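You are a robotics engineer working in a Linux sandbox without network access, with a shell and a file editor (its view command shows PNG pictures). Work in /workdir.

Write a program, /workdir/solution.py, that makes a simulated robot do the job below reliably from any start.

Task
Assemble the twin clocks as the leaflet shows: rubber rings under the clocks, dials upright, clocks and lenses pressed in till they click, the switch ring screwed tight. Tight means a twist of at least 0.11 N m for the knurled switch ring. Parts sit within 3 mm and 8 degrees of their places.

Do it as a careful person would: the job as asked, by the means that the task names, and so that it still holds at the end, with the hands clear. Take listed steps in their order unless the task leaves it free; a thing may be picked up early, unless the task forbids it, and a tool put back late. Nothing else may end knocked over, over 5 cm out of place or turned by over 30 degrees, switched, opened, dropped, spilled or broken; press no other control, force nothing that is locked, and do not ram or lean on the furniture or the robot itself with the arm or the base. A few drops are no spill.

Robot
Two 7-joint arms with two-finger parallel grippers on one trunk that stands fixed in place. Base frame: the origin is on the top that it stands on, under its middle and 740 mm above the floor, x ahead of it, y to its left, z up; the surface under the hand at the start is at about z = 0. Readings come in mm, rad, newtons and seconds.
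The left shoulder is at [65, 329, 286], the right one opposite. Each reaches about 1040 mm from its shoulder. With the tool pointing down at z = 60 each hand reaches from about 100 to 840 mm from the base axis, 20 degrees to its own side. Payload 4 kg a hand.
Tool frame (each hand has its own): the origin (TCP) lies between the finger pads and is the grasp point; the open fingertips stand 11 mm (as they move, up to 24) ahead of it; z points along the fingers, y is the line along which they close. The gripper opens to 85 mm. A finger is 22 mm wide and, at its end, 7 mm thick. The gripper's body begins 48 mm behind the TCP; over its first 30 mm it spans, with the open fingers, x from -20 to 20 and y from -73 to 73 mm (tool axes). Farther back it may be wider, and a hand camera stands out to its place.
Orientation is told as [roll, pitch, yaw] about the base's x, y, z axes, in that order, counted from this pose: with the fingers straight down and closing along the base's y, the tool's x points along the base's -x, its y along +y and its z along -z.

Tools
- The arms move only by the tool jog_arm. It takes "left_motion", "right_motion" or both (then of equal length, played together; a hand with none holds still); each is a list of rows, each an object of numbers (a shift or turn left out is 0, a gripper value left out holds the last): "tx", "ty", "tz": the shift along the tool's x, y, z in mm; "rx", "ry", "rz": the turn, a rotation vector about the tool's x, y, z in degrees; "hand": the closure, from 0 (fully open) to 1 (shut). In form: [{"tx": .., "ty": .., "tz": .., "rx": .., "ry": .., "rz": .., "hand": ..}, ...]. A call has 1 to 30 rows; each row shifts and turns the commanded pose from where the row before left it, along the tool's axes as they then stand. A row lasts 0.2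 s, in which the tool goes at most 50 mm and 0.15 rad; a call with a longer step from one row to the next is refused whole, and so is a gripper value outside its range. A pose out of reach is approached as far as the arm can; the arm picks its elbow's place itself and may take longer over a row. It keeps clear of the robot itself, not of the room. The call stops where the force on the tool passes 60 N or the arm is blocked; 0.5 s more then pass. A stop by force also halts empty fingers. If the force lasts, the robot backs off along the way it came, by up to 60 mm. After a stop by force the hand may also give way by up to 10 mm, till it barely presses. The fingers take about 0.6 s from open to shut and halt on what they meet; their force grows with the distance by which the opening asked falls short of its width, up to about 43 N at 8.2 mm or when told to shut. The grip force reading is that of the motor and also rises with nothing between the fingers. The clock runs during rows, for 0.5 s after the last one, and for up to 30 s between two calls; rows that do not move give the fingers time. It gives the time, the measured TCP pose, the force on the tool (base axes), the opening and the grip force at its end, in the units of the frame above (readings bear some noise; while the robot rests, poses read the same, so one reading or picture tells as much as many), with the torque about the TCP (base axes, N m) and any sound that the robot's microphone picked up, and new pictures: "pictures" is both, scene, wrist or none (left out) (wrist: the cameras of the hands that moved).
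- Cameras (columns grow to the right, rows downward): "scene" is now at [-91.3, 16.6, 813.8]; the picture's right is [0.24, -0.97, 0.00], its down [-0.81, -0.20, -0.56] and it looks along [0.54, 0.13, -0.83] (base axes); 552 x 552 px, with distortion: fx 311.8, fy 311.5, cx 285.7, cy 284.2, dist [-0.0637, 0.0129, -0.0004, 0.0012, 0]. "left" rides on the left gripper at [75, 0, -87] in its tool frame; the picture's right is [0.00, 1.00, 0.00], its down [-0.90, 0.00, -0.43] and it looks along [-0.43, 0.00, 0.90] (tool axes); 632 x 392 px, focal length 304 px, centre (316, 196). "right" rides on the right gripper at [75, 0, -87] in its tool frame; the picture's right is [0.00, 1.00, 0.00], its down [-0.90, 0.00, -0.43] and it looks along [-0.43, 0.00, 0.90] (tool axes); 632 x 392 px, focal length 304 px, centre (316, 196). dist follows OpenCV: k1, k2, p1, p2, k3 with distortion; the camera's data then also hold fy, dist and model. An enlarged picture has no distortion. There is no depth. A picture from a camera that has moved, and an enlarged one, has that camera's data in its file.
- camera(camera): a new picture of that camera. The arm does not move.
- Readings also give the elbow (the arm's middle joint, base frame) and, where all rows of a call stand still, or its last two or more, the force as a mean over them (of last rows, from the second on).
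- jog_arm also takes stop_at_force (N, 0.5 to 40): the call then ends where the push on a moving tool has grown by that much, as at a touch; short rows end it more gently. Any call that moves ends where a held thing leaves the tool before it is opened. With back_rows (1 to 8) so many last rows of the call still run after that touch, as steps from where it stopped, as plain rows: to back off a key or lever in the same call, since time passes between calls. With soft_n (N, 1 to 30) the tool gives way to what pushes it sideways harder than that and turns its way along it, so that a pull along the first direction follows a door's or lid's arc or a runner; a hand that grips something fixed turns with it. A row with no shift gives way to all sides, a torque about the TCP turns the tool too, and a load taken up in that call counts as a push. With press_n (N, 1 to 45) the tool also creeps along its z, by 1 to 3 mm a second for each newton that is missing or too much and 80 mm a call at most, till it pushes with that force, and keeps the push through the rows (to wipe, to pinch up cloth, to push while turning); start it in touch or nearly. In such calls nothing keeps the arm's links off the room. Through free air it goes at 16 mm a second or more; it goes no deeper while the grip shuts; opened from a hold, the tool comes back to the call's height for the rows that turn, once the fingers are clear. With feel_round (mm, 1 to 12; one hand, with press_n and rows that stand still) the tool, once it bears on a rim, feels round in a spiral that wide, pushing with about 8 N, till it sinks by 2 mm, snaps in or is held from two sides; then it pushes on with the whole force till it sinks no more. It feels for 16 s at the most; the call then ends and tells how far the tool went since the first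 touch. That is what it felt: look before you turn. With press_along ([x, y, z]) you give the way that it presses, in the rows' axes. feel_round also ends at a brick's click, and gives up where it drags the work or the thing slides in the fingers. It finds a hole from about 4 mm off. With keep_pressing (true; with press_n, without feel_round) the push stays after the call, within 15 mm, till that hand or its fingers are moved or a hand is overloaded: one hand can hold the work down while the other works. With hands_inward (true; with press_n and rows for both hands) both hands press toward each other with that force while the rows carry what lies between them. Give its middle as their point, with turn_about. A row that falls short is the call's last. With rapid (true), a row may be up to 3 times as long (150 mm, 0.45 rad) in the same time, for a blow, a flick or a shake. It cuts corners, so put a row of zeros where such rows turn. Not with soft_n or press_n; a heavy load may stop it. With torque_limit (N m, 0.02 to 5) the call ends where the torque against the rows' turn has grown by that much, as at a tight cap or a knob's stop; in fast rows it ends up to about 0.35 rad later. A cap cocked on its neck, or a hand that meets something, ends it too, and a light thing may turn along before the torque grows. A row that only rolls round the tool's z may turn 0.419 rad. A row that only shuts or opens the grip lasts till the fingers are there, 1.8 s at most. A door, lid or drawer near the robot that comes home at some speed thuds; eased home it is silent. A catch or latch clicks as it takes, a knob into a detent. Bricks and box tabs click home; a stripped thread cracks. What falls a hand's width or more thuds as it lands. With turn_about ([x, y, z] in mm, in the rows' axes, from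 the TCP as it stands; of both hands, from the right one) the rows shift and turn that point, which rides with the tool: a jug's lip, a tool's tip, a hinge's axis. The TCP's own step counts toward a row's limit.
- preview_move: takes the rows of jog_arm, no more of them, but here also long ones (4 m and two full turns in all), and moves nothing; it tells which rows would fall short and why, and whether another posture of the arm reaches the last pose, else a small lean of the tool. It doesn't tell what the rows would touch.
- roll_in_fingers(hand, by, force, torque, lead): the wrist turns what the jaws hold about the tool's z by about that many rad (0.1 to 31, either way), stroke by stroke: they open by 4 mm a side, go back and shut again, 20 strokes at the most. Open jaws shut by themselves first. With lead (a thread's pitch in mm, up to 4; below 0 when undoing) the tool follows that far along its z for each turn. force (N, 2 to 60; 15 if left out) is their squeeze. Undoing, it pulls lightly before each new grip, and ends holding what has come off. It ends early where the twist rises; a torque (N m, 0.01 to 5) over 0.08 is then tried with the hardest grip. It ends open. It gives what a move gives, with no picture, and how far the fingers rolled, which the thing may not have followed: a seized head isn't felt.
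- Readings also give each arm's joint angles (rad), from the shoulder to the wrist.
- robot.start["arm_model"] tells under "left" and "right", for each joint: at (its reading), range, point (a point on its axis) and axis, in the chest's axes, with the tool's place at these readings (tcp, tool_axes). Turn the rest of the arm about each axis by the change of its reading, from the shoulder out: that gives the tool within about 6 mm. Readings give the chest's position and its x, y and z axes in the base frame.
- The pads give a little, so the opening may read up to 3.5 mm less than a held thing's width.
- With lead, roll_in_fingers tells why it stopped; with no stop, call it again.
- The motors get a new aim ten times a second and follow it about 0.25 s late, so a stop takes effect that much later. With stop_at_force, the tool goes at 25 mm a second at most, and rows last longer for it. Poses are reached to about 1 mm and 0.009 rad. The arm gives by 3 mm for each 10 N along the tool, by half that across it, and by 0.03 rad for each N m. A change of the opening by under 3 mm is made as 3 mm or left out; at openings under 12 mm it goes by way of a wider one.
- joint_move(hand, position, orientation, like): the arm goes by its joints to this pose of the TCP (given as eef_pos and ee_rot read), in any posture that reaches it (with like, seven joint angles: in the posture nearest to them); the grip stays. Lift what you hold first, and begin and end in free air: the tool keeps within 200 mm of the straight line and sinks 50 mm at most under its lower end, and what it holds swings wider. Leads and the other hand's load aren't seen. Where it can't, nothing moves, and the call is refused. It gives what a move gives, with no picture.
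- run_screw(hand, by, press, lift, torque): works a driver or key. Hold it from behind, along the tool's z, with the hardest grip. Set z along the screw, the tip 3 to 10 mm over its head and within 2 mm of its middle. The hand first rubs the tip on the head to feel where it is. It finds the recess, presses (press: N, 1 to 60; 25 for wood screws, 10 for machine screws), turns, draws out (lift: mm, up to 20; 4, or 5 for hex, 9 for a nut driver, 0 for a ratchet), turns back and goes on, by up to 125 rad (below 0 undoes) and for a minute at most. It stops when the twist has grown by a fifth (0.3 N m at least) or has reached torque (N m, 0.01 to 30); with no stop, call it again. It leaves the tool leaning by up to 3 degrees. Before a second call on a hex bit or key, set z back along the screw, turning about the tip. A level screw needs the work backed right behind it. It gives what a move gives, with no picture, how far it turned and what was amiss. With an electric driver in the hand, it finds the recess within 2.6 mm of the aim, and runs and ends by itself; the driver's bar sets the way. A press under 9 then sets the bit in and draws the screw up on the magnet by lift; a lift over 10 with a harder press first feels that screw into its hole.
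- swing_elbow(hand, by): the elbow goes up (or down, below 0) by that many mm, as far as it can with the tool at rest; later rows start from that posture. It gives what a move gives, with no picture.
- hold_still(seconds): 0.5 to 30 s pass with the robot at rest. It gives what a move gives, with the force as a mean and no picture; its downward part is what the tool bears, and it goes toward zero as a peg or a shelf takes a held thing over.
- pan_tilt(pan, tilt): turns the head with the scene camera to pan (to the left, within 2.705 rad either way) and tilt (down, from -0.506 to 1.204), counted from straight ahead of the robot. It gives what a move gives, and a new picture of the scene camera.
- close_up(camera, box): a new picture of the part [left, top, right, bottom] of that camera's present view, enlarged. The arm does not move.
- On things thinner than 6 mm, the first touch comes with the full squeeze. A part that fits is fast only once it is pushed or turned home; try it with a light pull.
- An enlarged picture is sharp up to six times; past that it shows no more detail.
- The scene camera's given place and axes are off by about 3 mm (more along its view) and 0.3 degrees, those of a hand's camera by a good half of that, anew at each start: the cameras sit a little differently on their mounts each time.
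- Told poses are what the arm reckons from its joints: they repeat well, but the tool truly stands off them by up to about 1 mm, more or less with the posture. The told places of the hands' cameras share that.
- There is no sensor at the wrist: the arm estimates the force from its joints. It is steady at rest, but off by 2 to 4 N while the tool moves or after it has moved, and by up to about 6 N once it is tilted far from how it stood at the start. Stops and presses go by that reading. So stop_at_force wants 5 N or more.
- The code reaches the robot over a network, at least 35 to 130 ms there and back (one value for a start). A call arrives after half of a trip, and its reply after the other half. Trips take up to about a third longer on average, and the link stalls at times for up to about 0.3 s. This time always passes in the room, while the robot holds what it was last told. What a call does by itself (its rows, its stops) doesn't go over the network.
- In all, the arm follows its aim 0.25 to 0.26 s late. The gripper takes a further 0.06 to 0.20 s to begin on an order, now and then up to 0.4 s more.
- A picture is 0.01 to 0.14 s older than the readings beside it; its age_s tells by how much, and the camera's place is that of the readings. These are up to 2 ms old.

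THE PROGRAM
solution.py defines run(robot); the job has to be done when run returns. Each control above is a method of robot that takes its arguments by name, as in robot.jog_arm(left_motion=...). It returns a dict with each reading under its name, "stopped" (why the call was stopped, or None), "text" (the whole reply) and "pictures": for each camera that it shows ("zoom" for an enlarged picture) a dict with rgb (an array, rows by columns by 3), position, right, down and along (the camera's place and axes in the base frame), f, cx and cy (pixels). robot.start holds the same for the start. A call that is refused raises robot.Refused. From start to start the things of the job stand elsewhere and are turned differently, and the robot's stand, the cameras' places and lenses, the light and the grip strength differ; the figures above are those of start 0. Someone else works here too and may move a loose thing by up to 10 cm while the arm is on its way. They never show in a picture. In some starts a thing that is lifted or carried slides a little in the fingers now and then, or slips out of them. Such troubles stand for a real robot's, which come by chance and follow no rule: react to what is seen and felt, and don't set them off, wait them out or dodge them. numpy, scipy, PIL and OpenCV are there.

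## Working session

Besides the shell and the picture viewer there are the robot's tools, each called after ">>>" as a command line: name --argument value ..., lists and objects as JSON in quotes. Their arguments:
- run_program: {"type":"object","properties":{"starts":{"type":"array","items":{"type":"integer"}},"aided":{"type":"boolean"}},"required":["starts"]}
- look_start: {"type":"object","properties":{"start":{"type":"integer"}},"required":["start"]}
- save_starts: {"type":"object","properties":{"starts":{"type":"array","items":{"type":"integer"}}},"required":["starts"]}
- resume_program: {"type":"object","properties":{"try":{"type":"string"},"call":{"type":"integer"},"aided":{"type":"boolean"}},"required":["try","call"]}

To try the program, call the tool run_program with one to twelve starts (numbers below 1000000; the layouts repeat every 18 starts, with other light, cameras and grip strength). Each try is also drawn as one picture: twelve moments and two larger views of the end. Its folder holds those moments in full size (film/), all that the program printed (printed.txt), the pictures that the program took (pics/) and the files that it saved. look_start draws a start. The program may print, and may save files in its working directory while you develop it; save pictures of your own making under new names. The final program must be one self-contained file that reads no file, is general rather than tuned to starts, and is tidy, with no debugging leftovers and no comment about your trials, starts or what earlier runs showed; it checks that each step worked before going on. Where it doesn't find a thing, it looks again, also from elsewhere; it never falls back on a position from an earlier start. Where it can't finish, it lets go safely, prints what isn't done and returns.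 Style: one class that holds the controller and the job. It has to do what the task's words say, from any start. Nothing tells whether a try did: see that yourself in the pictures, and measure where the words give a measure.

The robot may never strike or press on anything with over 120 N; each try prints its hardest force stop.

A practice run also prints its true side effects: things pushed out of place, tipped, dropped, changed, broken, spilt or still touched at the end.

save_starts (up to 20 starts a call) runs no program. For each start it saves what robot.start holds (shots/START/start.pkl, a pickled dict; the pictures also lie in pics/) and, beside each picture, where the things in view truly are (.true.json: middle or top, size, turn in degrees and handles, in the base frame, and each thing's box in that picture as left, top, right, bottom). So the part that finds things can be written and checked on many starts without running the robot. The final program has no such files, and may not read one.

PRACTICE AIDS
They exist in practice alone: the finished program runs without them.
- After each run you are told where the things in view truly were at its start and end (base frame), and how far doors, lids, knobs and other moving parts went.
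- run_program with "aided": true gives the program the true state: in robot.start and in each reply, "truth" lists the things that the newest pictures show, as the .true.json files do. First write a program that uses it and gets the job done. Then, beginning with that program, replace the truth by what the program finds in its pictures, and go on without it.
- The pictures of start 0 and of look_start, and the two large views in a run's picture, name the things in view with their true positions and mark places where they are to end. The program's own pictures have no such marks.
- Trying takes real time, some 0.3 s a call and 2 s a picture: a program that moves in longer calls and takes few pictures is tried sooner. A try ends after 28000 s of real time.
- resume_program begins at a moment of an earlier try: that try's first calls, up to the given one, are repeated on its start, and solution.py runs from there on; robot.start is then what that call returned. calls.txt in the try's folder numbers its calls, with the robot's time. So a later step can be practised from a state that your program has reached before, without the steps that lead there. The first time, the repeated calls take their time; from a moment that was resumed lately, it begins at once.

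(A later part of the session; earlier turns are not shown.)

```bash
cd /workdir && cat src/10_motion.py src/20_camera.py
```

```text
    # ------------------------------------------------------------------ arms

    def pose(self, hand):
        rotation = Rotation.from_euler("xyz", self.state[hand + "_ee_rot"]).as_matrix()
        return np.array(self.state[hand + "_eef_pos"], float), rotation @ TOOL_DOWN

    def width(self, hand):
        return self.state[hand + "_width"]

    def jog(self, hand, rows, **options):
        self.state = self.robot.jog_arm(**{hand + "_motion": rows}, **options)
        return self.state

    def open_to(self, hand, width):
        self.jog(hand, [{"hand": float(np.clip(1 - width / FULL_OPENING, 0, 1))}])

    @staticmethod
    def line(start, end, step=45.0, long_way=False):
        """Poses from start (left out) to end, straight, in steps that one row may take."""
        (p0, r0), (p1, r1) = start, end
        lean = Rotation.from_matrix(swing(UP, r0.T @ r1[:, 2]))
        rest = lean.as_matrix().T @ r0.T @ r1
        spin = np.arctan2(rest[1, 0], rest[0, 0])
        if long_way:
            spin -= np.copysign(2 * np.pi, spin)
        angle = np.hypot(lean.magnitude(), spin)
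        count = max(1, int(np.ceil(max(np.linalg.norm(p1 - p0) / step, angle / 0.14) - 1e-6)))
        return [(p0 + (p1 - p0) * t, r0 @ turn(lean.as_rotvec(), t) @ turn(UP, spin * t))
                for t in np.arange(1, count + 1) / count]

    def rows(self, hand, path):
        rows = []
        for (p0, r0), (p1, r1) in zip([self.pose(hand)] + path, path):
            step = np.r_[r0.T @ (p1 - p0), Rotation.from_matrix(r0.T @ r1).as_rotvec() / DEG]
            rows.append(dict(zip(("tx", "ty", "tz", "rx", "ry", "rz"), map(float, step))))
        return rows

    def shortfall(self, hand, path):
        """What the robot objects to in a path; empty if all of it is in reach."""
        keep = np.unique(np.linspace(0, len(path) - 1, min(len(path), 30)).round().astype(int))
        try:
            reply = self.robot.preview_move(**{hand + "_motion": self.rows(hand, [path[i] for i in keep])})
        except self.robot.Refused as refusal:
            return str(refusal)
        return reply["text"] if "fall short" in reply["text"] else ""

    def follow(self, hand, path, **options):
        """Runs along a path; tells whether the robot stopped on the way."""
        rows = self.rows(hand, [pose for a, b in zip([self.pose(hand)] + path, path) for pose in self.line(a, b, 48)])
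        for first in range(0, len(rows), 30):
            if self.jog(hand, rows[first:first + 30], **options)["stopped"]:
                return True
        return False

    def glide(self, hand, path):
        """Runs along a path on which nothing should be met."""
        if self.follow(hand, path):
            raise Setback(f"the {hand} arm was stopped on its way: {self.state['stopped']}")

    def move(self, hand, position, rotation=None, step=45.0, **options):
        start = self.pose(hand)
        end = (np.asarray(position, float), start[1] if rotation is None else rotation)
        return self.follow(hand, self.line(start, end, step), **options)

    def feel_towards(self, hand, position, rotation, step=45.0):
        """Goes on till a touch stops the tool twice at one place; tells how far short it ends."""
        touched = None
        for force in (8, 10, 10, 10):
            stopped = self.move(hand, position, rotation, step, stop_at_force=force)
            here = self.pose(hand)[0]
            if stopped: log("   touch", here - position, self.state[hand + "_contact_force"], self.state["stopped"][:150])
            if "left the tool" in (self.state["stopped"] or ""):
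                raise Setback("the part has slipped out of the fingers")
            if not stopped or touched is not None and np.linalg.norm(here - touched) < 1:
                break
            touched, step = here, 2.0
        return float(np.linalg.norm(here - position))

    def forward(self, hand, joints):
        """Tool pose, joint axes and points on them for some joint angles."""
        model = self.robot.start["arm_model"][hand]
        rotation, shift = np.eye(3), np.array(self.robot.start["chest position"], float)
        axes, points = [], []
        for axis, point, angle in zip(np.array(model["axis"]), np.array(model["point"]), joints - model["at"]):
            axes.append(rotation @ axis)
            points.append(rotation @ point + shift)
            rotation = rotation @ cv2.Rodrigues(unit(axis) * angle)[0]
            shift = points[-1] - rotation @ point
        tool = rotation @ np.array(model["tool_axes"]).T
        return rotation @ model["tcp"] + shift, tool, np.array(axes), np.array(points)

    def postures(self, hand, position, rotation):
        """Joint angles that reach a pose, those with a high elbow and far from their ends first."""
        low, high = np.array(self.robot.start["arm_model"][hand]["range"]).T
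        found = []
        for shoulder, bend, wrist in itertools.product((0.0, 0.8, 1.8), (0.8, -0.8), (-1.5, 1.5)):
            joints = np.array([shoulder, 0.3, 0.0, 1.9, 0.0, bend, wrist])
            for count in range(60):
                tcp, tool, axes, points = self.forward(hand, joints)
                error = np.r_[(position - tcp) / 300, cv2.Rodrigues(rotation @ tool.T)[0].ravel()]
                jacobian = np.vstack([np.cross(axes, tcp - points).T / 300, axes.T])
                inverse = jacobian.T @ np.linalg.inv(jacobian @ jacobian.T + 2e-3 * np.eye(6))
                wish = -((2 * joints - low - high) / (high - low)) ** 5
                wish[:3] += np.cross(axes[:3], points[3] - points[:3])[:, 2] / 1200
                change = inverse @ error + (np.eye(7) - inverse @ jacobian) @ wish * (count < 50) * 0.4
                joints = np.clip(joints + change * min(1, 0.4 / (np.abs(change).max() + 1e-9)), low, high)
            room = np.minimum(joints - low, high - joints)[[0, 1, 2, 4, 5, 6]].min()
            if np.linalg.norm(error) < 0.015 and points[3][2] > 280:
                found.append((min(room, 0.9) + points[3][2] / 600, joints))
        return [joints for _, joints in sorted(found, key=lambda entry: -entry[0])]

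    @staticmethod
    def reach_margin(hand, position, rotation):
        """A quick guess, in mm, of how well the arm's links can take up a pose."""
        wrist = position - WRIST_TO_TCP * rotation[:, 2] - SHOULDER[hand]
        distance = np.linalg.norm(wrist)
        margin = min(distance - 250, 722 - distance)
        if margin < 0:
            return margin
        along = (UPPER_ARM ** 2 - FOREARM ** 2 + distance ** 2) / (2 * distance)
        side = unit(np.cross(wrist, UP + 1e-6))
        swivel = np.linspace(-1.1, 1.1, 7)[:, None]
        outward = np.cos(swivel) * np.cross(side, wrist / distance) + np.sin(swivel) * side
        elbows = wrist / distance * along + outward * np.sqrt(UPPER_ARM ** 2 - along ** 2)
        bend = np.arccos(np.clip((wrist - elbows) @ rotation[:, 2] / FOREARM, -1, 1)).min()
        return min(margin, (1.95 - bend) * 200)

    @staticmethod
    def finger_points(width):
        """Points on the outside of both pads, in the tool's frame."""
        across = np.linspace(-PAD_HALF_WIDTH, PAD_HALF_WIDTH, 5)
        outward = [side * (width / 2 + depth) for side in (1, -1) for depth in (0, PAD_THICKNESS)]
        return np.array(list(itertools.product(across, outward, tip_reach(width) - np.array([0, 8, 18, 30]))))

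    @staticmethod
    def finger_hulls(width):
        """Convex bodies, in the tool's frame, that hold the fingers."""
        tip = tip_reach(width)
        pad, knuckle = [(12, 8, tip + 1), (12, 11, tip - 38)], [(15, 14, tip - 36), (21, 34, -48)]
        return [np.array([(x, side * (width / 2 + y), z) for half, out, z in piece
                          for x in (-half, half) for y in (-0.5, out)])
                for side in (1, -1) for piece in (pad, knuckle)]

    @staticmethod
    def hand_points(width):
        """Points on the outside of the knuckles, the hand, its camera and the wrist."""
        tip = tip_reach(width)
        knuckles = [(x * half, y * (width / 2 + out), z)
                    for half, out, z in ((14, 12, tip - 38), (14, 22, tip - 55), (20, 31, -48), (20, 31, -78))
                    for x in (-1, 0, 1) for y in (-1, -0.5, 0, 0.5, 1)]
        wrist = [(radius * np.cos(a), radius * np.sin(a), -back)
                 for back in range(80, 330, 24) for radius in [np.interp(back, (80, 145, 320), (38, 47, 55))]
                 for a in np.arange(12) * np.pi / 6]
        camera = list(itertools.product((55, 90), (-22, 0, 22), (-75, -110)))
        camera += list(itertools.product((78,), (-46, 0, 46), (-145, -175)))
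        return np.array(knuckles + wrist + camera, float)

    @staticmethod
    def load_points(grip):
        return SHAPES[grip.name].corners[::3] @ swing(UP, grip.axis).T * 1.05 + grip.centre

    def tool_points(self, width, grip=None):
        load = [self.load_points(grip)] if grip else []
        return np.vstack([self.finger_points(width), self.hand_points(width)] + load)

    def holding(self, hand):
        return self.grip if self.grip and self.grip.hand == hand else None

    def height_at(self, points, heights=None):
        cells = ((points[..., :2] - MAP_ORIGIN) / MAP_CELL).round().astype(int)
        cells = np.clip(cells, 0, np.array(MAP_SHAPE) - 1)
        return (self.heights if heights is None else heights)[cells[..., 0], cells[..., 1]]

    def clearance(self, path, points, heights):
        """The least room, along a path, of some tool points over a map."""
        world = np.concatenate([points @ rotation.T + position for position, rotation in path])
        return float((world[:, 2] - self.height_at(world, heights)).min())

    def headroom(self, path):
        """The least room, along a path, between the wrist and the wall or the shelf on it."""
        wrists = np.array([position - WRIST_TO_TCP * rotation[:, 2] for position, rotation in path])
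        room = np.maximum(SHELF_FRONT - wrists[:, 0], SHELF_UNDERSIDE - wrists[:, 2])
        if self.board is not None:
            room = np.minimum(room, WALL_BEHIND_BOARD - (wrists - [*self.board[:2], 0]) @ heading(self.board[2]))
        return float(room.min() - WRIST_RADIUS)

    def routes(self, hand, goal):
        """Ways through free air to a pose: straight ones first, then by the open lane with the tool upright."""
        start = self.pose(hand)
        points = self.tool_points(self.width(hand), self.holding(hand))
        step = 30.0 if self.holding(hand) else 45.0
        for detour, long_way in itertools.product((False, True), (False, True)):
            for level in (0, 130, 160, 195, 240, 300):
                first, last = ((np.r_[p[:2], max(p[2], level)], r) for p, r in (start, goal))
                across = self.line(first, last, step, long_way)
                if detour:
                    lane = [(np.r_[OPEN_LANE, p[1:]], swing(r[:, 2], -UP) @ r) for p, r in (first, last)]
                    across = (self.line(first, lane[0], step) + self.line(*lane, step, long_way)
                              + self.line(lane[1], last, step))
                if (self.clearance(across, points, self.airspace) >= HEADWAY
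                        and self.headroom([first] + across) >= min(self.headroom([start]), 0) - 4):
                    rise = self.line(start, first, step) if first[0][2] > start[0][2] else []
                    sink = self.line(last, goal, step) if last[0][2] > goal[0][2] else []
                    yield rise + across + sink
                    break

    def change_posture(self, hand, goal):
        """High over the bench, goes by the joints into a posture that suits the goal."""
        for joints in self.postures(hand, *goal)[:2]:
            position, rotation = self.pose(hand)
            self.move(hand, np.r_[position[:2], max(position[2], 190)])
            self.move(hand, [290, position[1], 230])
            if self.pose(hand)[0][2] < 200 or self.pose(hand)[0][0] > 330:
                return
            stage = np.array([290 + min(0, WRIST_TO_TCP * goal[1][0, 2]) / 2, goal[0][1], 240])
            angles = Rotation.from_matrix(turn(UP, 1e-4) @ turn([1, 0, 0], 1e-4) @ goal[1] @ TOOL_DOWN).as_euler("xyz")
            try:
                self.state = self.robot.joint_move(hand=hand, position=stage.tolist(),
                                                   orientation=angles.tolist(), like=joints.tolist())
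                return
            except self.robot.Refused:
                continue

    def travel(self, hand, position, rotation, then=(), insist=True):
        """Goes through free air to a pose from which the poses in `then` are in reach too."""
        goal = (np.asarray(position, float), rotation)
        onward = [pose for a, b in zip([goal, *then], then) for pose in self.line(a, b)]
        for changed in (False, True):
            objections = []
            for path in self.routes(hand, goal):
                objections.append(self.shortfall(hand, path + onward))
                if not objections[-1]:
                    self.glide(hand, path)
                    return True
                if "no clear posture" in objections[-1]:
                    return False
            if changed or not insist or not objections:
                return False
            self.change_posture(hand, goal)

    def park(self, hand):
        position = self.pose(hand)[0]
        if np.linalg.norm(position - PARKING[hand]) > 30:
            if not self.travel(hand, PARKING[hand], turn(UP, SIDE[hand] * 70 * DEG) @ TOOL_DOWN):
                self.move(hand, [OPEN_LANE, position[1], max(position[2], 200)])

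    def use(self, hand):
        """Clears the bench for one hand."""
        self.park("left" if hand == "right" else "right")

    # --------------------------------------------------------------- cameras

    def view(self, camera, picture):
        """A picture with its camera's place, corrected by what is known of the mount."""
        image = np.ascontiguousarray(picture["rgb"])
        focal, centre = float(picture["f"]), np.array([picture["cx"], picture["cy"]]) - 0.5
        if picture.get("dist") is not None:
            lens = np.array([[focal, 0, centre[0]], [0, picture.get("fy", focal), centre[1]], [0, 0, 1]])
            ideal = np.array([[focal, 0, centre[0]], [0, focal, centre[1]], [0, 0, 1]])
            image = cv2.undistort(image, lens, np.array(picture["dist"], float), None, ideal)
        axes = np.column_stack([picture["right"], picture["down"], picture["along"]])
        view = Record(camera=camera, image=image, focal=focal, centre=centre, seen=np.ones(image.shape[:2], np.float32),
                      told=(np.array(picture["position"], float), axes), aim=np.eye(3))
        self.remount(view, self.mount[camera])
        if camera not in HANDS:
            return view
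        position, rotation = self.pose(camera)
        return self.masked(view, [finger @ rotation.T + position for finger in self.finger_hulls(self.width(camera))])

    def masked(self, view, bodies):
        """A view without what lies within the outlines of some convex bodies."""
        view = Record(**{**vars(view), "seen": view.seen.copy()})
        for points in bodies:
            pixels = np.clip(self.project(view, points), -1e5, 1e5).round().astype(np.int32)
            cv2.fillConvexPoly(view.seen, cv2.convexHull(pixels), 0)
        return view

    @staticmethod
    def remount(view, mount):
        position, axes = view.told
        view.position, view.axes = position + axes @ mount[:3], axes @ cv2.Rodrigues(mount[3:])[0] @ view.aim
        return view

    @staticmethod
    def project(view, points):
        local = (points - view.position) @ view.axes
        return local[..., :2] / np.maximum(local[..., 2:], 1e-3) * view.focal + view.centre

    @staticmethod
    def rays(view, pixels):
        flat = (np.asarray(pixels, float) - view.centre) / view.focal
        return unit(np.concatenate([flat, np.ones_like(flat[..., :1])], -1) @ view.axes.T)

    def on_level(self, view, pixels, z):
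        rays = self.rays(view, pixels)
        return view.position + rays * (z - view.position[2]) / np.minimum(rays[..., 2:], -1e-3)

    def picture(self, camera):
        return self.view(camera, self.robot.camera(camera=camera)["pictures"][camera])

    def enlarged(self, camera, box):
        reply = self.robot.close_up(camera=camera, box=[int(round(edge)) for edge in box])
        return self.view(camera, reply["pictures"]["zoom"])

    @staticmethod
    def hand_pixel(pose, point):
        """Where a point shows in the picture of a hand at this pose, and how far off it is."""
        position, rotation = pose
        local = (rotation @ CAMERA_AXES).T @ (point - position - rotation @ CAMERA_AT)
        return local[:2] / max(local[2], 1e-3) * CAMERA_FOCAL + CAMERA_SIZE / 2, local[2]

    def close_up(self, hand, point, radius):
        pixel, depth = self.hand_pixel(self.pose(hand), point)
        half = CAMERA_SIZE / 2 * np.clip(radius / max(depth, 1) * CAMERA_FOCAL / (CAMERA_SIZE[1] / 2), 0.2, 1)
        pixel = np.clip(pixel, half, CAMERA_SIZE - half)
        return self.enlarged(hand, np.r_[pixel - half, pixel + half])

    def in_sight(self, eye, point, radius):
        """Whether nothing on the map stands between an eye and a point."""
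        length = np.linalg.norm(eye - point)
        samples = point + np.linspace(radius + 3, length, 40)[:, None] * (eye - point) / length
        return bool((samples[:, 2] > self.height_at(samples)).all())

    def viewpoints(self, hand, point, radius, distance, unlike=()):
        """Tool poses that show a point clear of the fingers, from new directions, the nearest first."""
        here, turned = self.pose(hand)
        yaw = np.arctan2(-turned[1, 0], -turned[0, 0])
        points = self.tool_points(self.width(hand))
        options = []
        for bearing, slant, far in itertools.product(np.arange(12) * 30 * DEG, (18 * DEG, 33 * DEG), (1, 1.35)):
            outward = heading(bearing) * np.sin(slant) + UP * np.cos(slant)
            eye = point + outward * distance * far
            spread = min([angle_between(outward, other.position - point) for other in unlike], default=1.0)
            if spread < 28 * DEG or not self.in_sight(eye, point, radius):
                continue
            for spin, pitch in itertools.product(np.arange(-3, 5) * 45 * DEG, (0, 22 * DEG)):
                rotation = turn(UP, yaw + spin) @ turn([0, 1, 0], pitch) @ TOOL_DOWN
                position = eye - rotation @ CAMERA_AT
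                (u, v), depth = self.hand_pixel((position, rotation), point)
                size = radius / max(depth, 1) * CAMERA_FOCAL
                if abs(u - CAMERA_SIZE[0] / 2) + size < 270 and size + 5 < v < 232 - size:
                    cost = (np.linalg.norm(position - here) / 150 + abs(spin) + 2 * pitch + 5 * (far - 1)
                            - 4 * min(spread, 50 * DEG))
                    options.append((cost, position, rotation))
        for _, position, rotation in sorted(options, key=lambda option: option[0]):
            if (self.reach_margin(hand, position, rotation) > 15 and self.headroom([(position, rotation)]) > 0
                    and self.clearance([(position, rotation)], points, self.airspace) > HEADWAY):
                yield position, rotation

    def look_at(self, hand, point, radius, unlike=()):
        """An enlarged picture of a point from a new direction, in a list that is empty if there is none."""
        for count, pose in enumerate(itertools.islice(self.viewpoints(hand, point, radius, 200, unlike), 14)):
            if self.travel(hand, *pose, insist=count % 5 == 4):
                return [self.close_up(hand, point, radius)]
        return []
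```

```bash
cd /workdir && cat src/30_vision.py src/40_bench.py src/42_setup.py src/45_survey.py
```

```text
    # ---------------------------------------------------------------- vision

    def balance(self, view):
        """Sets a camera's colour gains by the wood of the board."""
        wood = view.image[self.shade(view, "wood") > 0.9]
        if len(wood) > 2000:
            self.gain[view.camera] = (WOOD / np.median(wood, 0)).astype(np.float32)

    def log_colour(self, view):
        return np.log(view.image * self.gain[view.camera] + np.float32(12))

    def shade(self, view, name):
        """How surely, from 0 to 1, each pixel has a certain shade."""
        red, green, blue = cv2.split(self.log_colour(view))
        warm, cold = red - green, blue - green
        light = np.maximum(np.maximum(red, green), blue)
        dark = ramp(light, np.log(95), np.log(65))
        plain = ramp(np.maximum(np.abs(warm + 0.02) * 0.8, np.abs(cold + 0.2 * warm)), 0.105, 0.06)
        wood = ramp(warm, -0.04, 0.02) * ramp(cold, -0.07, -0.11) * ramp(red - blue, 0.9, 0.7) * (1 - dark)
        mat = ramp(warm, -0.08, -0.14) * ramp(np.minimum(-warm, -cold), 0.45, 0.33) * ramp(cold, 0.1, 0.03)
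        colours = {"green": ramp(np.minimum(-warm, -cold), 0.25, 0.45), "blue": ramp(cold, 0.35, 0.55),
                   "orange": ramp(red - blue, 0.75, 1.05) * ramp(warm, 0.15, 0.3)}
        return {
            "dark": dark * ramp(np.hypot(warm, cold), 0.3, 0.18),
            "dim": ramp(light, np.log(130), np.log(100)) * ramp(np.hypot(warm, cold), 0.2, 0.12),
            "plain": plain,
            "metal": 0.5 + 0.5 * plain,
            "grey": plain * ramp(light, np.log(60), np.log(80)),
            "wood": wood,
            "taken": 1 - np.maximum(wood, mat),
            "colourless": 1 - np.maximum.reduce([wood, mat, *colours.values()]),
            **colours,
        }[name]

    def redrawn(self, view, point, half_size, grain, along=None):
        """A view turned to a point or to a direction, centred on the point, at so many mm a pixel."""
        along = unit(point - view.position) if along is None else along
        aim = swing(UP, view.axes.T @ along)
        new = Record(camera=view.camera, told=view.told, aim=view.aim @ aim, grain=grain, centre=np.zeros(2),
                     position=view.position, axes=view.axes @ aim, focal=(point - view.position) @ along / grain)
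        size = 2 * int(half_size / grain) + 1
        new.centre = size // 2 - self.project(new, point)
        source, target = (np.array([[v.focal, 0, v.centre[0]], [0, v.focal, v.centre[1]], [0, 0, 1]])
                          for v in (view, new))
        warp = target @ aim.T @ np.linalg.inv(source)
        smooth = cv2.GaussianBlur(view.image.astype(np.float32), None, max(0.5 * view.focal / new.focal, 0.7))
        new.image = cv2.warpPerspective(smooth, warp, (size, size), borderMode=cv2.BORDER_REPLICATE)
        new.seen = cv2.warpPerspective(view.seen, warp, (size, size))
        return new

    def features(self, view, shades, blur):
        """Edges by their doubled direction, then the wanted shades, as layers of one picture."""
        colour = self.log_colour(view)
        across, down = (cv2.Sobel(colour, -1, *order) / 4 for order in ((1, 0), (0, 1)))
        strength = np.sqrt((across ** 2 + down ** 2).sum(-1)) + 1e-6
        weight = (1 - np.exp(-(strength / 0.2) ** 1.5)) / strength ** 2
        layers = [weight * (across ** 2 - down ** 2).sum(-1), weight * 2 * (across * down).sum(-1)]
        layers += [2 * self.shade(view, name) - 1 for name in shades]
        stack = np.dstack(layers) * view.seen[..., None]
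        return cv2.GaussianBlur(stack.astype(np.float32), None, blur)

    def edge_normals(self, view, points, tangents):
        pixels = self.project(view, points)
        step = self.project(view, points + 0.1 * tangents) - pixels
        return pixels, unit(step[:, ::-1] * [1, -1] + 1e-12), np.linalg.norm(step, axis=1) * 10 * view.grain

    def pattern(self, view, edges, patches):
        """Pixels, with weights for the layers of the features, for some edges and shaded patches."""
        pixels, normals, lengths = self.edge_normals(view, *edges[:2])
        weights = np.zeros((len(pixels), 2 + len(patches)))
        weights[:, 0], weights[:, 1] = normals[:, 0] ** 2 - normals[:, 1] ** 2, 2 * normals[:, 0] * normals[:, 1]
        weights *= (edges[2] * lengths / lengths.sum())[:, None]
        for layer, (points, shares) in enumerate(patches, 2):
            pixels = np.vstack([pixels, self.project(view, points)])
            weights = np.vstack([weights, np.outer(shares, np.arange(weights.shape[1]) == layer)])
        return pixels, weights

    def votes(self, view, features, pattern, anchor, places):
        """How well a pattern, made for a thing at an anchor, fits with the thing at other places."""
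        offsets = (pattern[0] - self.project(view, anchor)).round().astype(int)
        half = np.abs(offsets).max()
        kernel = np.zeros((2 * half + 1, 2 * half + 1, features.shape[2]), np.float32)
        np.add.at(kernel, (offsets[:, 1] + half, offsets[:, 0] + half), pattern[1])
        padded = cv2.copyMakeBorder(features, *[half] * 4, cv2.BORDER_CONSTANT)
        return sample(cv2.matchTemplate(padded, kernel, cv2.TM_CCORR), self.project(view, places))

    def nearest_edges(self, view, points, tangents, reach):
        """For points on a model's edges: where the picture has its edge, and how clear that is."""
        pixels, normals, _ = self.edge_normals(view, points, tangents)
        steps = np.arange(-round(reach / view.grain) - 1, round(reach / view.grain) + 1.1, 0.5)
        line = pixels[:, None] + normals[:, None] * steps[:, None]
        colour = sample(self.log_colour(view), line)
        seen = sample(view.seen, line).min(1) > 0.99
        contrast = np.linalg.norm(colour[:, 4:] - colour[:, :-4], axis=2)
        peak = np.zeros_like(contrast)
        peak[:, 1:-1] = (contrast[:, 1:-1] >= np.maximum(contrast[:, 2:], contrast[:, :-2])) * contrast[:, 1:-1]
        best = (np.sqrt(peak) * (1 - 0.6 * (steps[2:-2] / steps[-1]) ** 2)).argmax(1)
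        clear = ramp(peak[np.arange(len(best)), best], 0.04, 0.16) * seen
        return pixels + normals * steps[2:-2][best, None], normals, clear, seen

    def fit_edges(self, views, model, values, reaches, slack):
        """Draws a model's edges onto those of the pictures; `slack` is how far each value may be expected to go.

        model(view, values, edges) gives the view as the values correct it, and the edges' points and tangents
        in the room; it picks the edges anew when they are None, and gives them back as its last result.
        """
        start = values = np.array(values, float)
        for reach in reaches:
            misses, slopes, clear, in_view = [], [], [], 0
            for view in views:
                corrected, points, tangents, edges = model(view, values, None)
                found, normals, clarity, seen = self.nearest_edges(corrected, points, tangents, reach)
                miss = [((self.project(*model(view, values + nudge, edges)[:2]) - found) * normals).sum(1) * view.grain
                        for nudge in np.vstack([0 * values, np.diag(slack) * 1e-3])]
                misses.append(miss[0])
                slopes.append((np.array(miss[1:]) - miss[0]).T * 1e3)
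                clear.append(clarity)
                in_view += seen.sum()
            misses, slopes, clear = map(np.concatenate, (misses, slopes, clear))
            left = misses
            for _ in range(4):
                weights = clear / (1 + (left / (0.3 * reach)) ** 2) * 150 * len(views) / len(misses)
                change = -np.linalg.solve((slopes.T * weights) @ slopes + np.eye(len(values)),
                                          (slopes.T * weights) @ misses + (values - start) / slack)
                left = misses + slopes @ change
            values = values + change * slack
        return values, float(clear @ (np.abs(left) < 0.5 * reach) / max(in_view, len(clear) / 8))

    # ----------------------------------------------------------------- bench

    @staticmethod
    def placed(place, points):
        """Points of a thing that stands flat at (x, y, heading), in the room."""
        return np.asarray(points, float) @ cv2.Rodrigues(UP * place[2])[0].T + [place[0], place[1], 0]

    def spot_flat(self, views, model, around, span, headings, grain):
        """The best (x, y, heading) for a flat-standing thing near a point, with its score."""
        points = model.edges[0]
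        anchor = np.r_[around[:2], points[:, 2].mean()]
        size = np.linalg.norm(points[:, :2], axis=1).max() + span + 20
        steps = np.arange(-span, span + 1, grain)
        places = anchor + lattice(steps, steps, [0])
        scores = np.zeros((len(headings), len(places)))
        for view in views:
            view = self.redrawn(view, anchor, size, grain, -UP)
            features = self.features(view, model.shades, 1.2)
            for row, angle in zip(scores, headings):
                place = (*anchor[:2], angle)
                edges = (self.placed(place, points), self.placed((0, 0, angle), model.edges[1]), 1.5)
                patches = [(self.placed(place, patch), shares) for patch, shares in model.patches]
                row += self.votes(view, features, self.pattern(view, edges, patches), anchor, places) / len(views)
        row, column = np.unravel_index(scores.argmax(), scores.shape)
        return np.r_[places[column, :2], headings[row]], float(scores.max())

    def fit_flat(self, views, model, place, reaches, grain, slack=(5, 5, 0.1), mount_slack=(1e-4,) * 6):
        """Refines a flat-standing thing's place, and with it the mount of the camera that took the views."""
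        camera, (points, tangents) = views[0].camera, model.edges
        anchor = np.r_[place[:2], points[:, 2].mean()]
        size = np.linalg.norm(points[:, :2], axis=1).max() * 1.2 + 10

        def edges_for(view, values, _):
            turned = self.placed((0, 0, values[2]), tangents)
            return self.remount(view, values[3:]), self.placed(values, points), turned, None

        values, quality = self.fit_edges([self.redrawn(view, anchor, size, grain) for view in views], edges_for,
                                         np.r_[place, self.mount[camera]], reaches, np.r_[slack, mount_slack])
        self.mount[camera] = values[3:]
        for view in views:
            self.remount(view, values[3:])
        return values[:3], quality

    def head_zoom(self, x, y):
        """The head camera's enlarged picture round a point, given in the board's frame."""
        size = self.head_view.image.shape[0]
        half = 0.31 * self.head_view.focal
        pixel = np.clip(self.project(self.head_view, self.placed(self.board, [x, y, 0])), half, size - half)
        return self.enlarged("scene", np.r_[pixel - half, pixel + half])

    def take_overview(self):
        for hand in HANDS:
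            self.park(hand)
        self.overview = [self.head_zoom(-30, y) for y in (200, -150)]

    def spot_housing(self):
        place, score = self.spot_flat(self.overview, housing_model(self.fitted), self.board, 170,
                                      np.arange(0, 360, 6) * DEG, 2.5)
        log("spot housing", place, score)
        if score < 1.2:
            raise Setback("the housing is not in sight")
        return place

    def calibrate(self, hand):
        """Finds the true mount of a hand's camera, and the housing's place, in pictures from several sides."""
        self.use(hand)
        views, model, middle = [], housing_model(self.fitted), np.r_[self.housing[:2], 85]
        for yaw in (0, 90, 180, 45, 135):
            rotation = turn(UP, SIDE[hand] * yaw * DEG) @ TOOL_DOWN
            eye = middle - rotation @ CAMERA_AXES @ [0, -44, 220]
            if len(views) < 3 and self.travel(hand, eye - rotation @ CAMERA_AT, rotation):
                views.append(self.close_up(hand, middle, 99))
        if views:
            self.balance(views[0])
            place, _ = self.spot_flat(views, model, self.housing, 20, self.housing[2] + np.arange(-6, 7, 2) * DEG, 1.2)
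            place, quality = self.fit_flat(views, model, place, (4, 3, 2, 1.5, 1, 1), 0.4,
                                           mount_slack=(2, 2, 2, 0.003, 0.003, 0.003))
            log("calibrate", hand, len(views), place, quality, self.mount[hand] * [1, 1, 1, 1e3, 1e3, 1e3])
            if quality < 0.6:
                self.mount[hand] = np.zeros(6)
                raise Setback(f"the {hand} camera's pictures of the housing do not agree")
            self.housing = place

    def calibrate_head(self):
        """Corrects the head camera by the housing, whose place the hands know better."""
        model = housing_model(self.fitted)
        self.take_overview()
        place, _ = self.spot_flat(self.overview, model, self.housing, 30, self.housing[2:], 1.5)
        self.mount["scene"][:3] += np.r_[self.housing[:2] - place[:2], 0] @ self.head_view.told[1]
        views = [self.remount(view, self.mount["scene"]) for view in self.overview]
        _, quality = self.fit_flat(views, model, self.housing, (7, 6, 4, 3, 2, 1.5), 0.8,
                                   slack=(1e-3, 1e-3, 1e-5), mount_slack=(3, 3, 4, 0.005, 0.005, 0.005))
        log("head", quality)
        if quality < 0.55:
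            self.mount["scene"] = np.zeros(6)
            raise Setback("the head camera and the hands' cameras do not agree")
        self.remount(self.head_view, self.mount["scene"])
        self.board, _ = self.fit_flat(views, BOARD, self.board, (10, 7, 5, 3, 2), 1.0)
        self.leaflet, _ = self.fit_flat(views + [self.head_view], LEAFLET, self.leaflet, (10, 7, 5, 3), 1.5)

    def learn_bench(self, pan):
        """Finds the board, the leaflet and the housing, and calibrates all cameras."""
        for hand in HANDS:
            self.park(hand)
        self.state = self.robot.pan_tilt(pan=pan, tilt=1.1)
        self.head_view = self.view("scene", self.state["pictures"]["scene"])
        self.board, score = self.spot_flat([self.head_view], BOARD, (300, 60), 200, np.arange(-30, 31, 3) * DEG, 4)
        if score < 0.8:
            raise Setback("the board is not in sight")
        self.take_overview()
        self.balance(self.overview[0])
        self.leaflet, _ = self.spot_flat([self.head_view], LEAFLET, self.placed(self.board, [190, 0, 0]), 200,
                                         self.board[2] + np.arange(-24, 25, 3) * DEG, 4)
        self.housing = self.spot_housing()
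        self.draw_maps()
        for hand in HANDS:
            self.calibrate(hand)
        self.calibrate_head()
        self.draw_maps()
        return True

    def track_housing(self, views, span, turns, reaches, grain):
        """The housing's place and how well it fits: about where it was, unless it fits clearly better elsewhere."""
        model = housing_model(self.fitted)
        stayed = self.fit_flat(views, model, self.housing, reaches, grain, slack=(3, 3, 0.02))
        if stayed[1] > 0.8:
            return stayed
        place, _ = self.spot_flat(views, model, self.housing, span, self.housing[2] + turns, 3 * grain)
        moved = self.fit_flat(views, model, place, (reaches[0] * 1.5, *reaches), grain)
        log("track", stayed[0] - self.housing, stayed[1], moved[0] - self.housing, moved[1])
        return moved if moved[1] > stayed[1] + 0.08 else stayed

    def survey(self):
        """A fresh look over the bench, which notes the loose clocks and a housing that has been moved."""
        self.take_overview()
        place, quality = self.track_housing(self.overview, 120, np.arange(-48, 49, 4) * DEG, (5, 4, 3, 2, 1.5), 0.8)
        log("survey", place - self.housing, quality)
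        if quality > 0.35 and np.abs((place - self.housing) * [1, 1, 80]).max() > 4:
            self.housing = place
        self.draw_maps()
        self.bulky = self.candidates("white clock", self.overview)

    def fixtures(self):
        """Outlines, at their tops, of the housing with what is fitted to it."""
        fitted = [circle(*seat.at, seat.foot + SHAPES[seat.part].height, SHAPES[seat.part].radius)
                  for seat in self.fitted]
        return [self.placed(self.housing, block) for block in HOUSING_BLOCKS + fitted]

    def leaflet_sheet(self):
        return self.placed(self.leaflet, on_leaflet(rectangle(0, 297, -212, 212, 0)))

    def draw_maps(self):
        """The heights of what stands fixed, and those that a travelling hand keeps above."""
        def raised(heights, tops):
            for top in tops:
                cells = ((top[:, :2] - MAP_ORIGIN) / MAP_CELL * 16).round().astype(np.int32)[:, ::-1]
                layer = cv2.fillConvexPoly(np.zeros_like(heights), cv2.convexHull(cells.copy()), top[0, 2], shift=4)
                heights = np.maximum(heights, layer)
            return heights

        slope = np.tan(LEAFLET_LEAN)
        bench = [self.placed(self.board, top) for top in (rectangle(-110, 110, -280, 280, BOARD_TOP), LENS_HOLDER)]
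        bench += [self.placed(self.leaflet, rectangle(z * slope - 3, 180, -214, 214, z)) for z in range(4, 272, 4)]
        bench = raised(np.zeros(MAP_SHAPE, np.float32), bench + self.fixtures())
        margin = cv2.getStructuringElement(cv2.MORPH_ELLIPSE, (9, 9))
        self.heights = raised(bench, ROBOT_BLOCKS)
        self.airspace = np.maximum(self.heights, np.maximum(cv2.dilate(bench, margin), CLUTTER_HEIGHT))

    def sightings(self, view, sign, on_housing):
        """Points where a view shows a sign of a part, each with how well it does."""
        shade, band, lacking, lift, _ = sign
        blocks = ROBOT_BLOCKS + ([] if on_housing else self.fixtures())
        bodies = [self.leaflet_sheet()] + [np.vstack([np.minimum(top, [1e4, 1e4, 300]), top * [1, 1, 0]]) for top in blocks]
        grain, middle = 1.5, np.array(view.image.shape[1::-1]) / 2
        middle = self.on_level(view, middle, BOARD_TOP + lift)
        top = self.redrawn(self.masked(view, bodies), middle, 400, grain, -UP)

        def share(name, inner, outer):
            steps = np.arange(-round(outer / grain), round(outer / grain) + 1) * grain
            radii = np.hypot(steps, steps[:, None])
            kernel = ((radii >= inner) & (radii <= outer)).astype(np.float32)
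            has, seen = (cv2.filter2D(image, -1, kernel / kernel.sum())
                         for image in (self.shade(top, name) * top.seen, top.seen))
            return has / np.maximum(seen, 0.6), seen

        score = share(shade, *band)[0]
        for has, seen in (share(shade if on_housing else "taken", *other) for other in lacking):
            score -= 0.7 * has + 0.3 * (1 - seen)
        peaks = (score >= cv2.dilate(score, np.ones((17, 17), np.uint8))) & (score > 0.12)
        found = []
        for row, column in zip(*np.nonzero(peaks)):
            ray = self.on_level(top, (column, row), np.arange(135.0, 0, -2)[:, None])
            point = ray[np.argmax(ray[:, 2] <= np.minimum(self.height_at(ray), CUP_RIM) + lift)]
            if ((BENCH_AREA[0] < point[:2]) & (point[:2] < BENCH_AREA[1])).all():
                darkness = sample(self.shade(top, "dim"), self.project(top, point + circle(0, 0, 8, 10))).mean()
                found.append(Record(point=point, score=float(score[row, column]), darkness=darkness))
        return found
```

```bash
cd /workdir && cat src/50_parts.py src/55_search.py
```

```text
    # ----------------------------------------------------------------- parts

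    @staticmethod
    def hidden(shape, points, eye):
        """Which points, in a part's frame, the part itself hides from an eye."""
        steps = np.geomspace(0.7, 2 * shape.size, 18)[:, None, None]
        probes = points + steps * unit(eye - points)
        radius, height = np.hypot(probes[..., 0], probes[..., 1]), probes[..., 2] + shape.height / 2
        outer = np.interp(height, shape.profile[:, 1], shape.profile[:, 0], left=0, right=0)
        return ((radius < outer - 0.3) & (radius > shape.bore * 1.01)
                & (np.abs(probes[..., 2]) < shape.height / 2 - 0.05)).any(0)

    def outline(self, shape, eye):
        """The edges of a part that an eye in its frame sees."""
        facing = swing(UP, unit(-eye))
        loops = list(shape.marks)
        for rim in shape.rims:
            local = (rim - eye) @ facing
            loops.append(rim[cv2.convexHull((local[:, :2] / local[:, 2:] * 100).astype(np.float32),
                                            returnPoints=False).ravel()])
        points, tangents = along_loops(loops, shape.size / 12)
        keep = ~self.hidden(shape, points, eye)
        return points[keep], tangents[keep]

    def part_pattern(self, view, shape, centre, axis):
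        frame = swing(UP, axis)
        eye = (view.position - centre) @ frame
        points, tangents = self.outline(shape, eye)
        patches = []
        for skin in shape.skins.values():
            areas = (skin[:, 3:] * unit(eye - skin[:, :3])).sum(1)
            skin, areas = skin[areas > 0], areas[areas > 0]
            areas = areas * ~self.hidden(shape, skin[:, :3], eye)
            patches.append((skin[:, :3] @ frame.T + centre, areas))
        whole = max(sum(areas.sum() for _, areas in patches), shape.area)
        patches = [(skin, 0.6 * areas / whole) for skin, areas in patches]
        return self.pattern(view, (points @ frame.T + centre, tangents @ frame.T, 1.0), patches)

    def likeness(self, name, views, centre, axis):
        """How well each view shows a part at a pose: by its edges, and by its shades."""
        shape, scores = SHAPES[name], []
        for view in views:
            view = self.redrawn(view, centre, shape.size * 1.3, shape.size / 45)
            pixels, weights = self.part_pattern(view, shape, centre, axis)
            layers = (sample(self.features(view, shape.skins, 0.7), pixels) * weights).sum(0)
            scores.append((layers[:2].sum(), layers[2:].sum()))
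        return np.array(scores)

    def refine(self, name, views, centre, axis, slack=(5, 5, 5, 0.3, 0.3), frame=None, rough=True):
        """A part's pose fitted to the edges; the slack is along and about the axes of a frame."""
        shape, frame = SHAPES[name], swing(UP, axis) if frame is None else frame
        upright = swing(UP, axis)

        def pose_of(values):
            return centre + frame @ values[:3], cv2.Rodrigues(frame[:, :2] @ values[3:])[0] @ upright

        def edges_for(view, values, edges):
            position, rotation = pose_of(values)
            edges = edges or self.outline(shape, (view.position - position) @ rotation)
            return view, edges[0] @ rotation.T + position, edges[1] @ rotation.T, edges

        near = [self.redrawn(view, centre, shape.size * 1.5, shape.size / 60) for view in views]
        reaches = shape.size / 30 * np.array([3, 2.4, 1.8, 1.3] * rough + [1, 0.8, 0.8])
        values, _ = self.fit_edges(near, edges_for, np.zeros(5), reaches, np.array(slack))
        position, rotation = pose_of(values)
        scores = self.likeness(name, views, position, rotation[:, 2])
        return Record(name=name, centre=position, axis=rotation[:, 2], scores=scores, score=scores.mean(0).sum())

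    @staticmethod
    def attitudes(name, step):
        """Directions that a part's axis may have as it lies about."""
        tilts = {"lens": (30, 60, 90, 120, 155, 180), "clock": (25, 45, 63, 83, 180), "ring": (18, 35, 55, 90)}
        return [UP] + [heading(angle) * np.sin(tilt) + UP * np.cos(tilt)
                       for tilt in np.array(tilts[name.split()[1]]) * DEG
                       for angle in np.arange(0, 2 * np.pi, step / max(np.sin(tilt), 0.01))]

    def best_places(self, name, views, point, places, axes, grain):
        """For each direction of a part's axis, the best of some places near a point; the best of them first."""
        shape = SHAPES[name]
        span = np.linalg.norm(places - point, axis=1).max()
        near = [self.redrawn(view, point, shape.size + span, grain) for view in views]
        features = [self.features(view, shape.skins, 1.3) for view in near]
        trials = []
        for axis in axes:
            scores = sum(self.votes(view, layers, self.part_pattern(view, shape, point, axis), point, places)
                         for view, layers in zip(near, features))
            scores[places[:, 2] + (shape.corners @ swing(UP, axis)[2]).min() < -4] = -9
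            trials.append((scores.max(), places[scores.argmax()], axis))
        return [trial[1:] for trial in sorted(trials, key=lambda trial: -trial[0])]

    def standing(self, name, views, point, level, span):
        """The best fit of a part that stands upright on some level near a point."""
        shape = SHAPES[name]
        point, steps = np.r_[point[:2], level + shape.height / 2], np.arange(-span, span, shape.size / 50)
        centre, _ = self.best_places(name, views, point, point + lattice(steps, steps, [0]), [UP], shape.size / 50)[0]
        return self.refine(name, views, centre, UP, (2, 2, 0.01, 1e-4, 1e-4), rough=False)

    def recognise(self, name, views, point, span=20, levels=(0, BOARD_TOP)):
        """The pose that fits a part best near a point, in pictures from several directions."""
        grain = SHAPES[name].size / 20
        steps = np.arange(-span, span + 0.1, 1.5 * grain)
        places = point + lattice(steps, steps, np.arange(-22, 22, 1.5 * grain))
        trials = self.best_places(name, views, point, places, self.attitudes(name, 18 * DEG), grain)
        free, upright = (max(fits, key=lambda fit: fit.score) for fits in (
            [self.refine(name, views, *trial) for trial in trials[:6]],
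            [self.standing(name, views, point, level, span) for level in levels]))
        allowance = 0.25 if angle_between(free.axis, UP) < 25 * DEG else 0.05
        return upright if upright.score + allowance > free.score else free

    def read_dial(self, views, clock):
        """The direction of a clock's needle, how clearly it shows, and which of the clocks this is."""
        spokes = circle(0, 0, 0, 1, 360) @ swing(UP, clock.axis).T
        hub = clock.centre + 23.5 * clock.axis
        lines = (hub + np.arange(4, 20, 0.5)[:, None, None, None] * spokes
                 + np.arange(-2.5, 2.6, 0.25)[:, None, None] * np.cross(clock.axis, spokes))
        needle, clarity, marks = 0, 0, 0
        for view in views:
            view = self.redrawn(view, hub, 30, 0.25)
            colour = sample(self.log_colour(view), self.project(view, lines))
            red = colour @ [1, -0.5, -0.5]
            red = red - np.median(red)
            redness = np.sqrt(np.maximum(red, 0)).mean(0) ** 2
            around = (redness.max(0).argmax() + np.arange(-15, 16)) % 360
            weights = np.maximum(redness[:, around] - 0.7 * redness.max(), 0).sum(0)
            needle = needle + unit(weights @ spokes[around] + 1e-12) * redness.max() ** 2
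            clarity = max(clarity, float(redness.max()))
            light = (255 * ramp(np.exp(colour[:, 10, :, 1]), 0, 300)).astype(np.uint8)
            marks += np.mean((light - cv2.medianBlur(light, 19).astype(float)) ** 3)
        return unit(needle + 1e-12), clarity, "black clock" if marks > 0 else "white clock"

    def ease(self, hand, position, rotation=TOOL_DOWN):
        """How easily, up to 1, a hand reaches a pose; below 0 if it does not."""
        return min(self.reach_margin(hand, position, rotation) / 100, 1)

    def hands_for(self, point):
        return sorted(HANDS, key=lambda hand: -self.ease(hand, point + 60 * UP) - 1e-4 * SIDE[hand] * (point[1] - 200))

    def two_views(self, point, radius, hands):
        for hand in hands:
            self.use(hand)
            views = self.look_at(hand, point, radius)
            views += self.look_at(hand, point, radius, views) if views else []
            if len(views) == 2:
                return views
        return []

    @staticmethod
    def upright(part):
        return angle_between(part.axis, UP) < 7 * DEG

    def plausible(self, part):
        edges, shades = part.scores.mean(0)
        if KIND[part.name] == "lens" and part.axis[2] > -0.5 and shades < 0.15:
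            return False
        return edges > 0.36 and part.score > 0.6

    def settled(self, part):
        """Puts a part that lies all but on the ground right onto it."""
        corners = SHAPES[part.name].corners @ swing(UP, part.axis).T + part.centre
        lowest = corners[corners[:, 2].argmin()]
        gap = lowest[2] - self.height_at(lowest)
        if abs(gap) < 2.5 and lowest[2] < 30:
            part.centre = part.centre - gap * UP
        return part

    def examine(self, seat, point):
        """The pose of a seat's part near a point, from close by; None if it is not there."""
        name = seat.part
        radius = SHAPES[name].size + 14
        levels = {0.0, BOARD_TOP, *self.height_at(point + circle(0, 0, 0, 10, 4)).tolist()}
        if np.linalg.norm(point - self.seat_centre(seat)) < 25:
            levels = {seat.foot + 1.5, seat.mouth}
        levels = [level for level in levels if abs(level + SHAPES[name].height / 2 - point[2]) < 45]
        views = self.two_views(point, radius, self.hands_for(point))
        if not views or not levels:
            return None
        part = self.recognise(name, views, point, 20, levels)
        if part.score > 0.45 and not (self.upright(part) and self.plausible(part)):
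            views += self.look_at(views[0].camera, part.centre, radius, views)
            part = self.recognise(name, views, part.centre, 12, levels)
        log("examine", name, point, "->", part.centre, part.axis, part.scores.ravel())
        if not self.plausible(part):
            return None
        part = self.settled(part)
        part.views, part.needle = views, None
        if KIND[name] == "clock" and self.upright(part):
            part.needle, clarity, identity = self.read_dial(views, part)
            log("dial", np.arctan2(*part.needle[1::-1]) / DEG, clarity, identity)
            if clarity < 0.08 or identity != name:
                return None
        return part

    def wide_views(self, hand):
        """Pictures of one half of the bench from a raised hand."""
        self.use(hand)
        views, side = [], SIDE[hand]
        for x, y, z, yaw in ((200, 130, 420, 0), (270, 100, 400, 90)):
            rotation = turn(UP, side * yaw * DEG) @ TOOL_DOWN
            if self.travel(hand, [x, self.board[1] + side * y, z] - rotation @ CAMERA_AT, rotation):
                views.append(self.picture(hand))
        return views

    def candidates(self, name, views, on_housing=False, strictness=1.0):
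        """Points worth a closer look for a part, the likeliest first."""
        points = []
        for sign in SIGNS[name]:
            found = [spot for view in views for spot in self.sightings(view, sign, on_housing)
                     if spot.score > sign[-1] * strictness]
            dial = {"black clock": 0.3, "white clock": -0.1}.get(name, 0)
            points += [spot.point for spot in sorted(found, key=lambda spot: -spot.score - dial * spot.darkness)]
        return points

    def leads(self, seat):
        """Ever less likely places to look for a part."""
        name, views = seat.part, list(self.overview)
        last, home = self.last_seen.get(name), self.seat_centre(seat)
        if seat.label in self.begun or last is not None and np.linalg.norm((last - home)[:2]) < 35:
            yield home
        likely = self.candidates(name, views)[:3]
        if last is not None:
            yield from (point for point in likely if np.linalg.norm(point - last) < 120)
            yield last
        yield from likely
        self.survey()
        yield from self.candidates(name, self.overview)[:4]
        for hand in HANDS:
            views += self.wide_views(hand)
            yield from self.candidates(name, views[-2:])[:4]
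        yield from self.candidates(name, views, on_housing=True)[:4]
        yield home
        self.survey()
        views += [self.head_zoom(x, y) for x in (-150, 130) for y in (-400, 0, 400)]
        yield from self.candidates(name, views, strictness=0.5)[:8]

    def find(self, seat):
        tried = [self.seat_centre(other) for other in self.fitted if KIND[other.part] == KIND[seat.part]]
        for point in self.leads(seat):
            if all(np.linalg.norm(point - other) > 16 for other in tried):
                tried.append(point)
                part = self.examine(seat, point)
                if part and all(np.linalg.norm(part.centre - self.seat_centre(other)) > 8
                                for other in self.fitted if other.part == seat.part):
                    return part
        raise Setback(f"no {seat.part} is to be seen")
```

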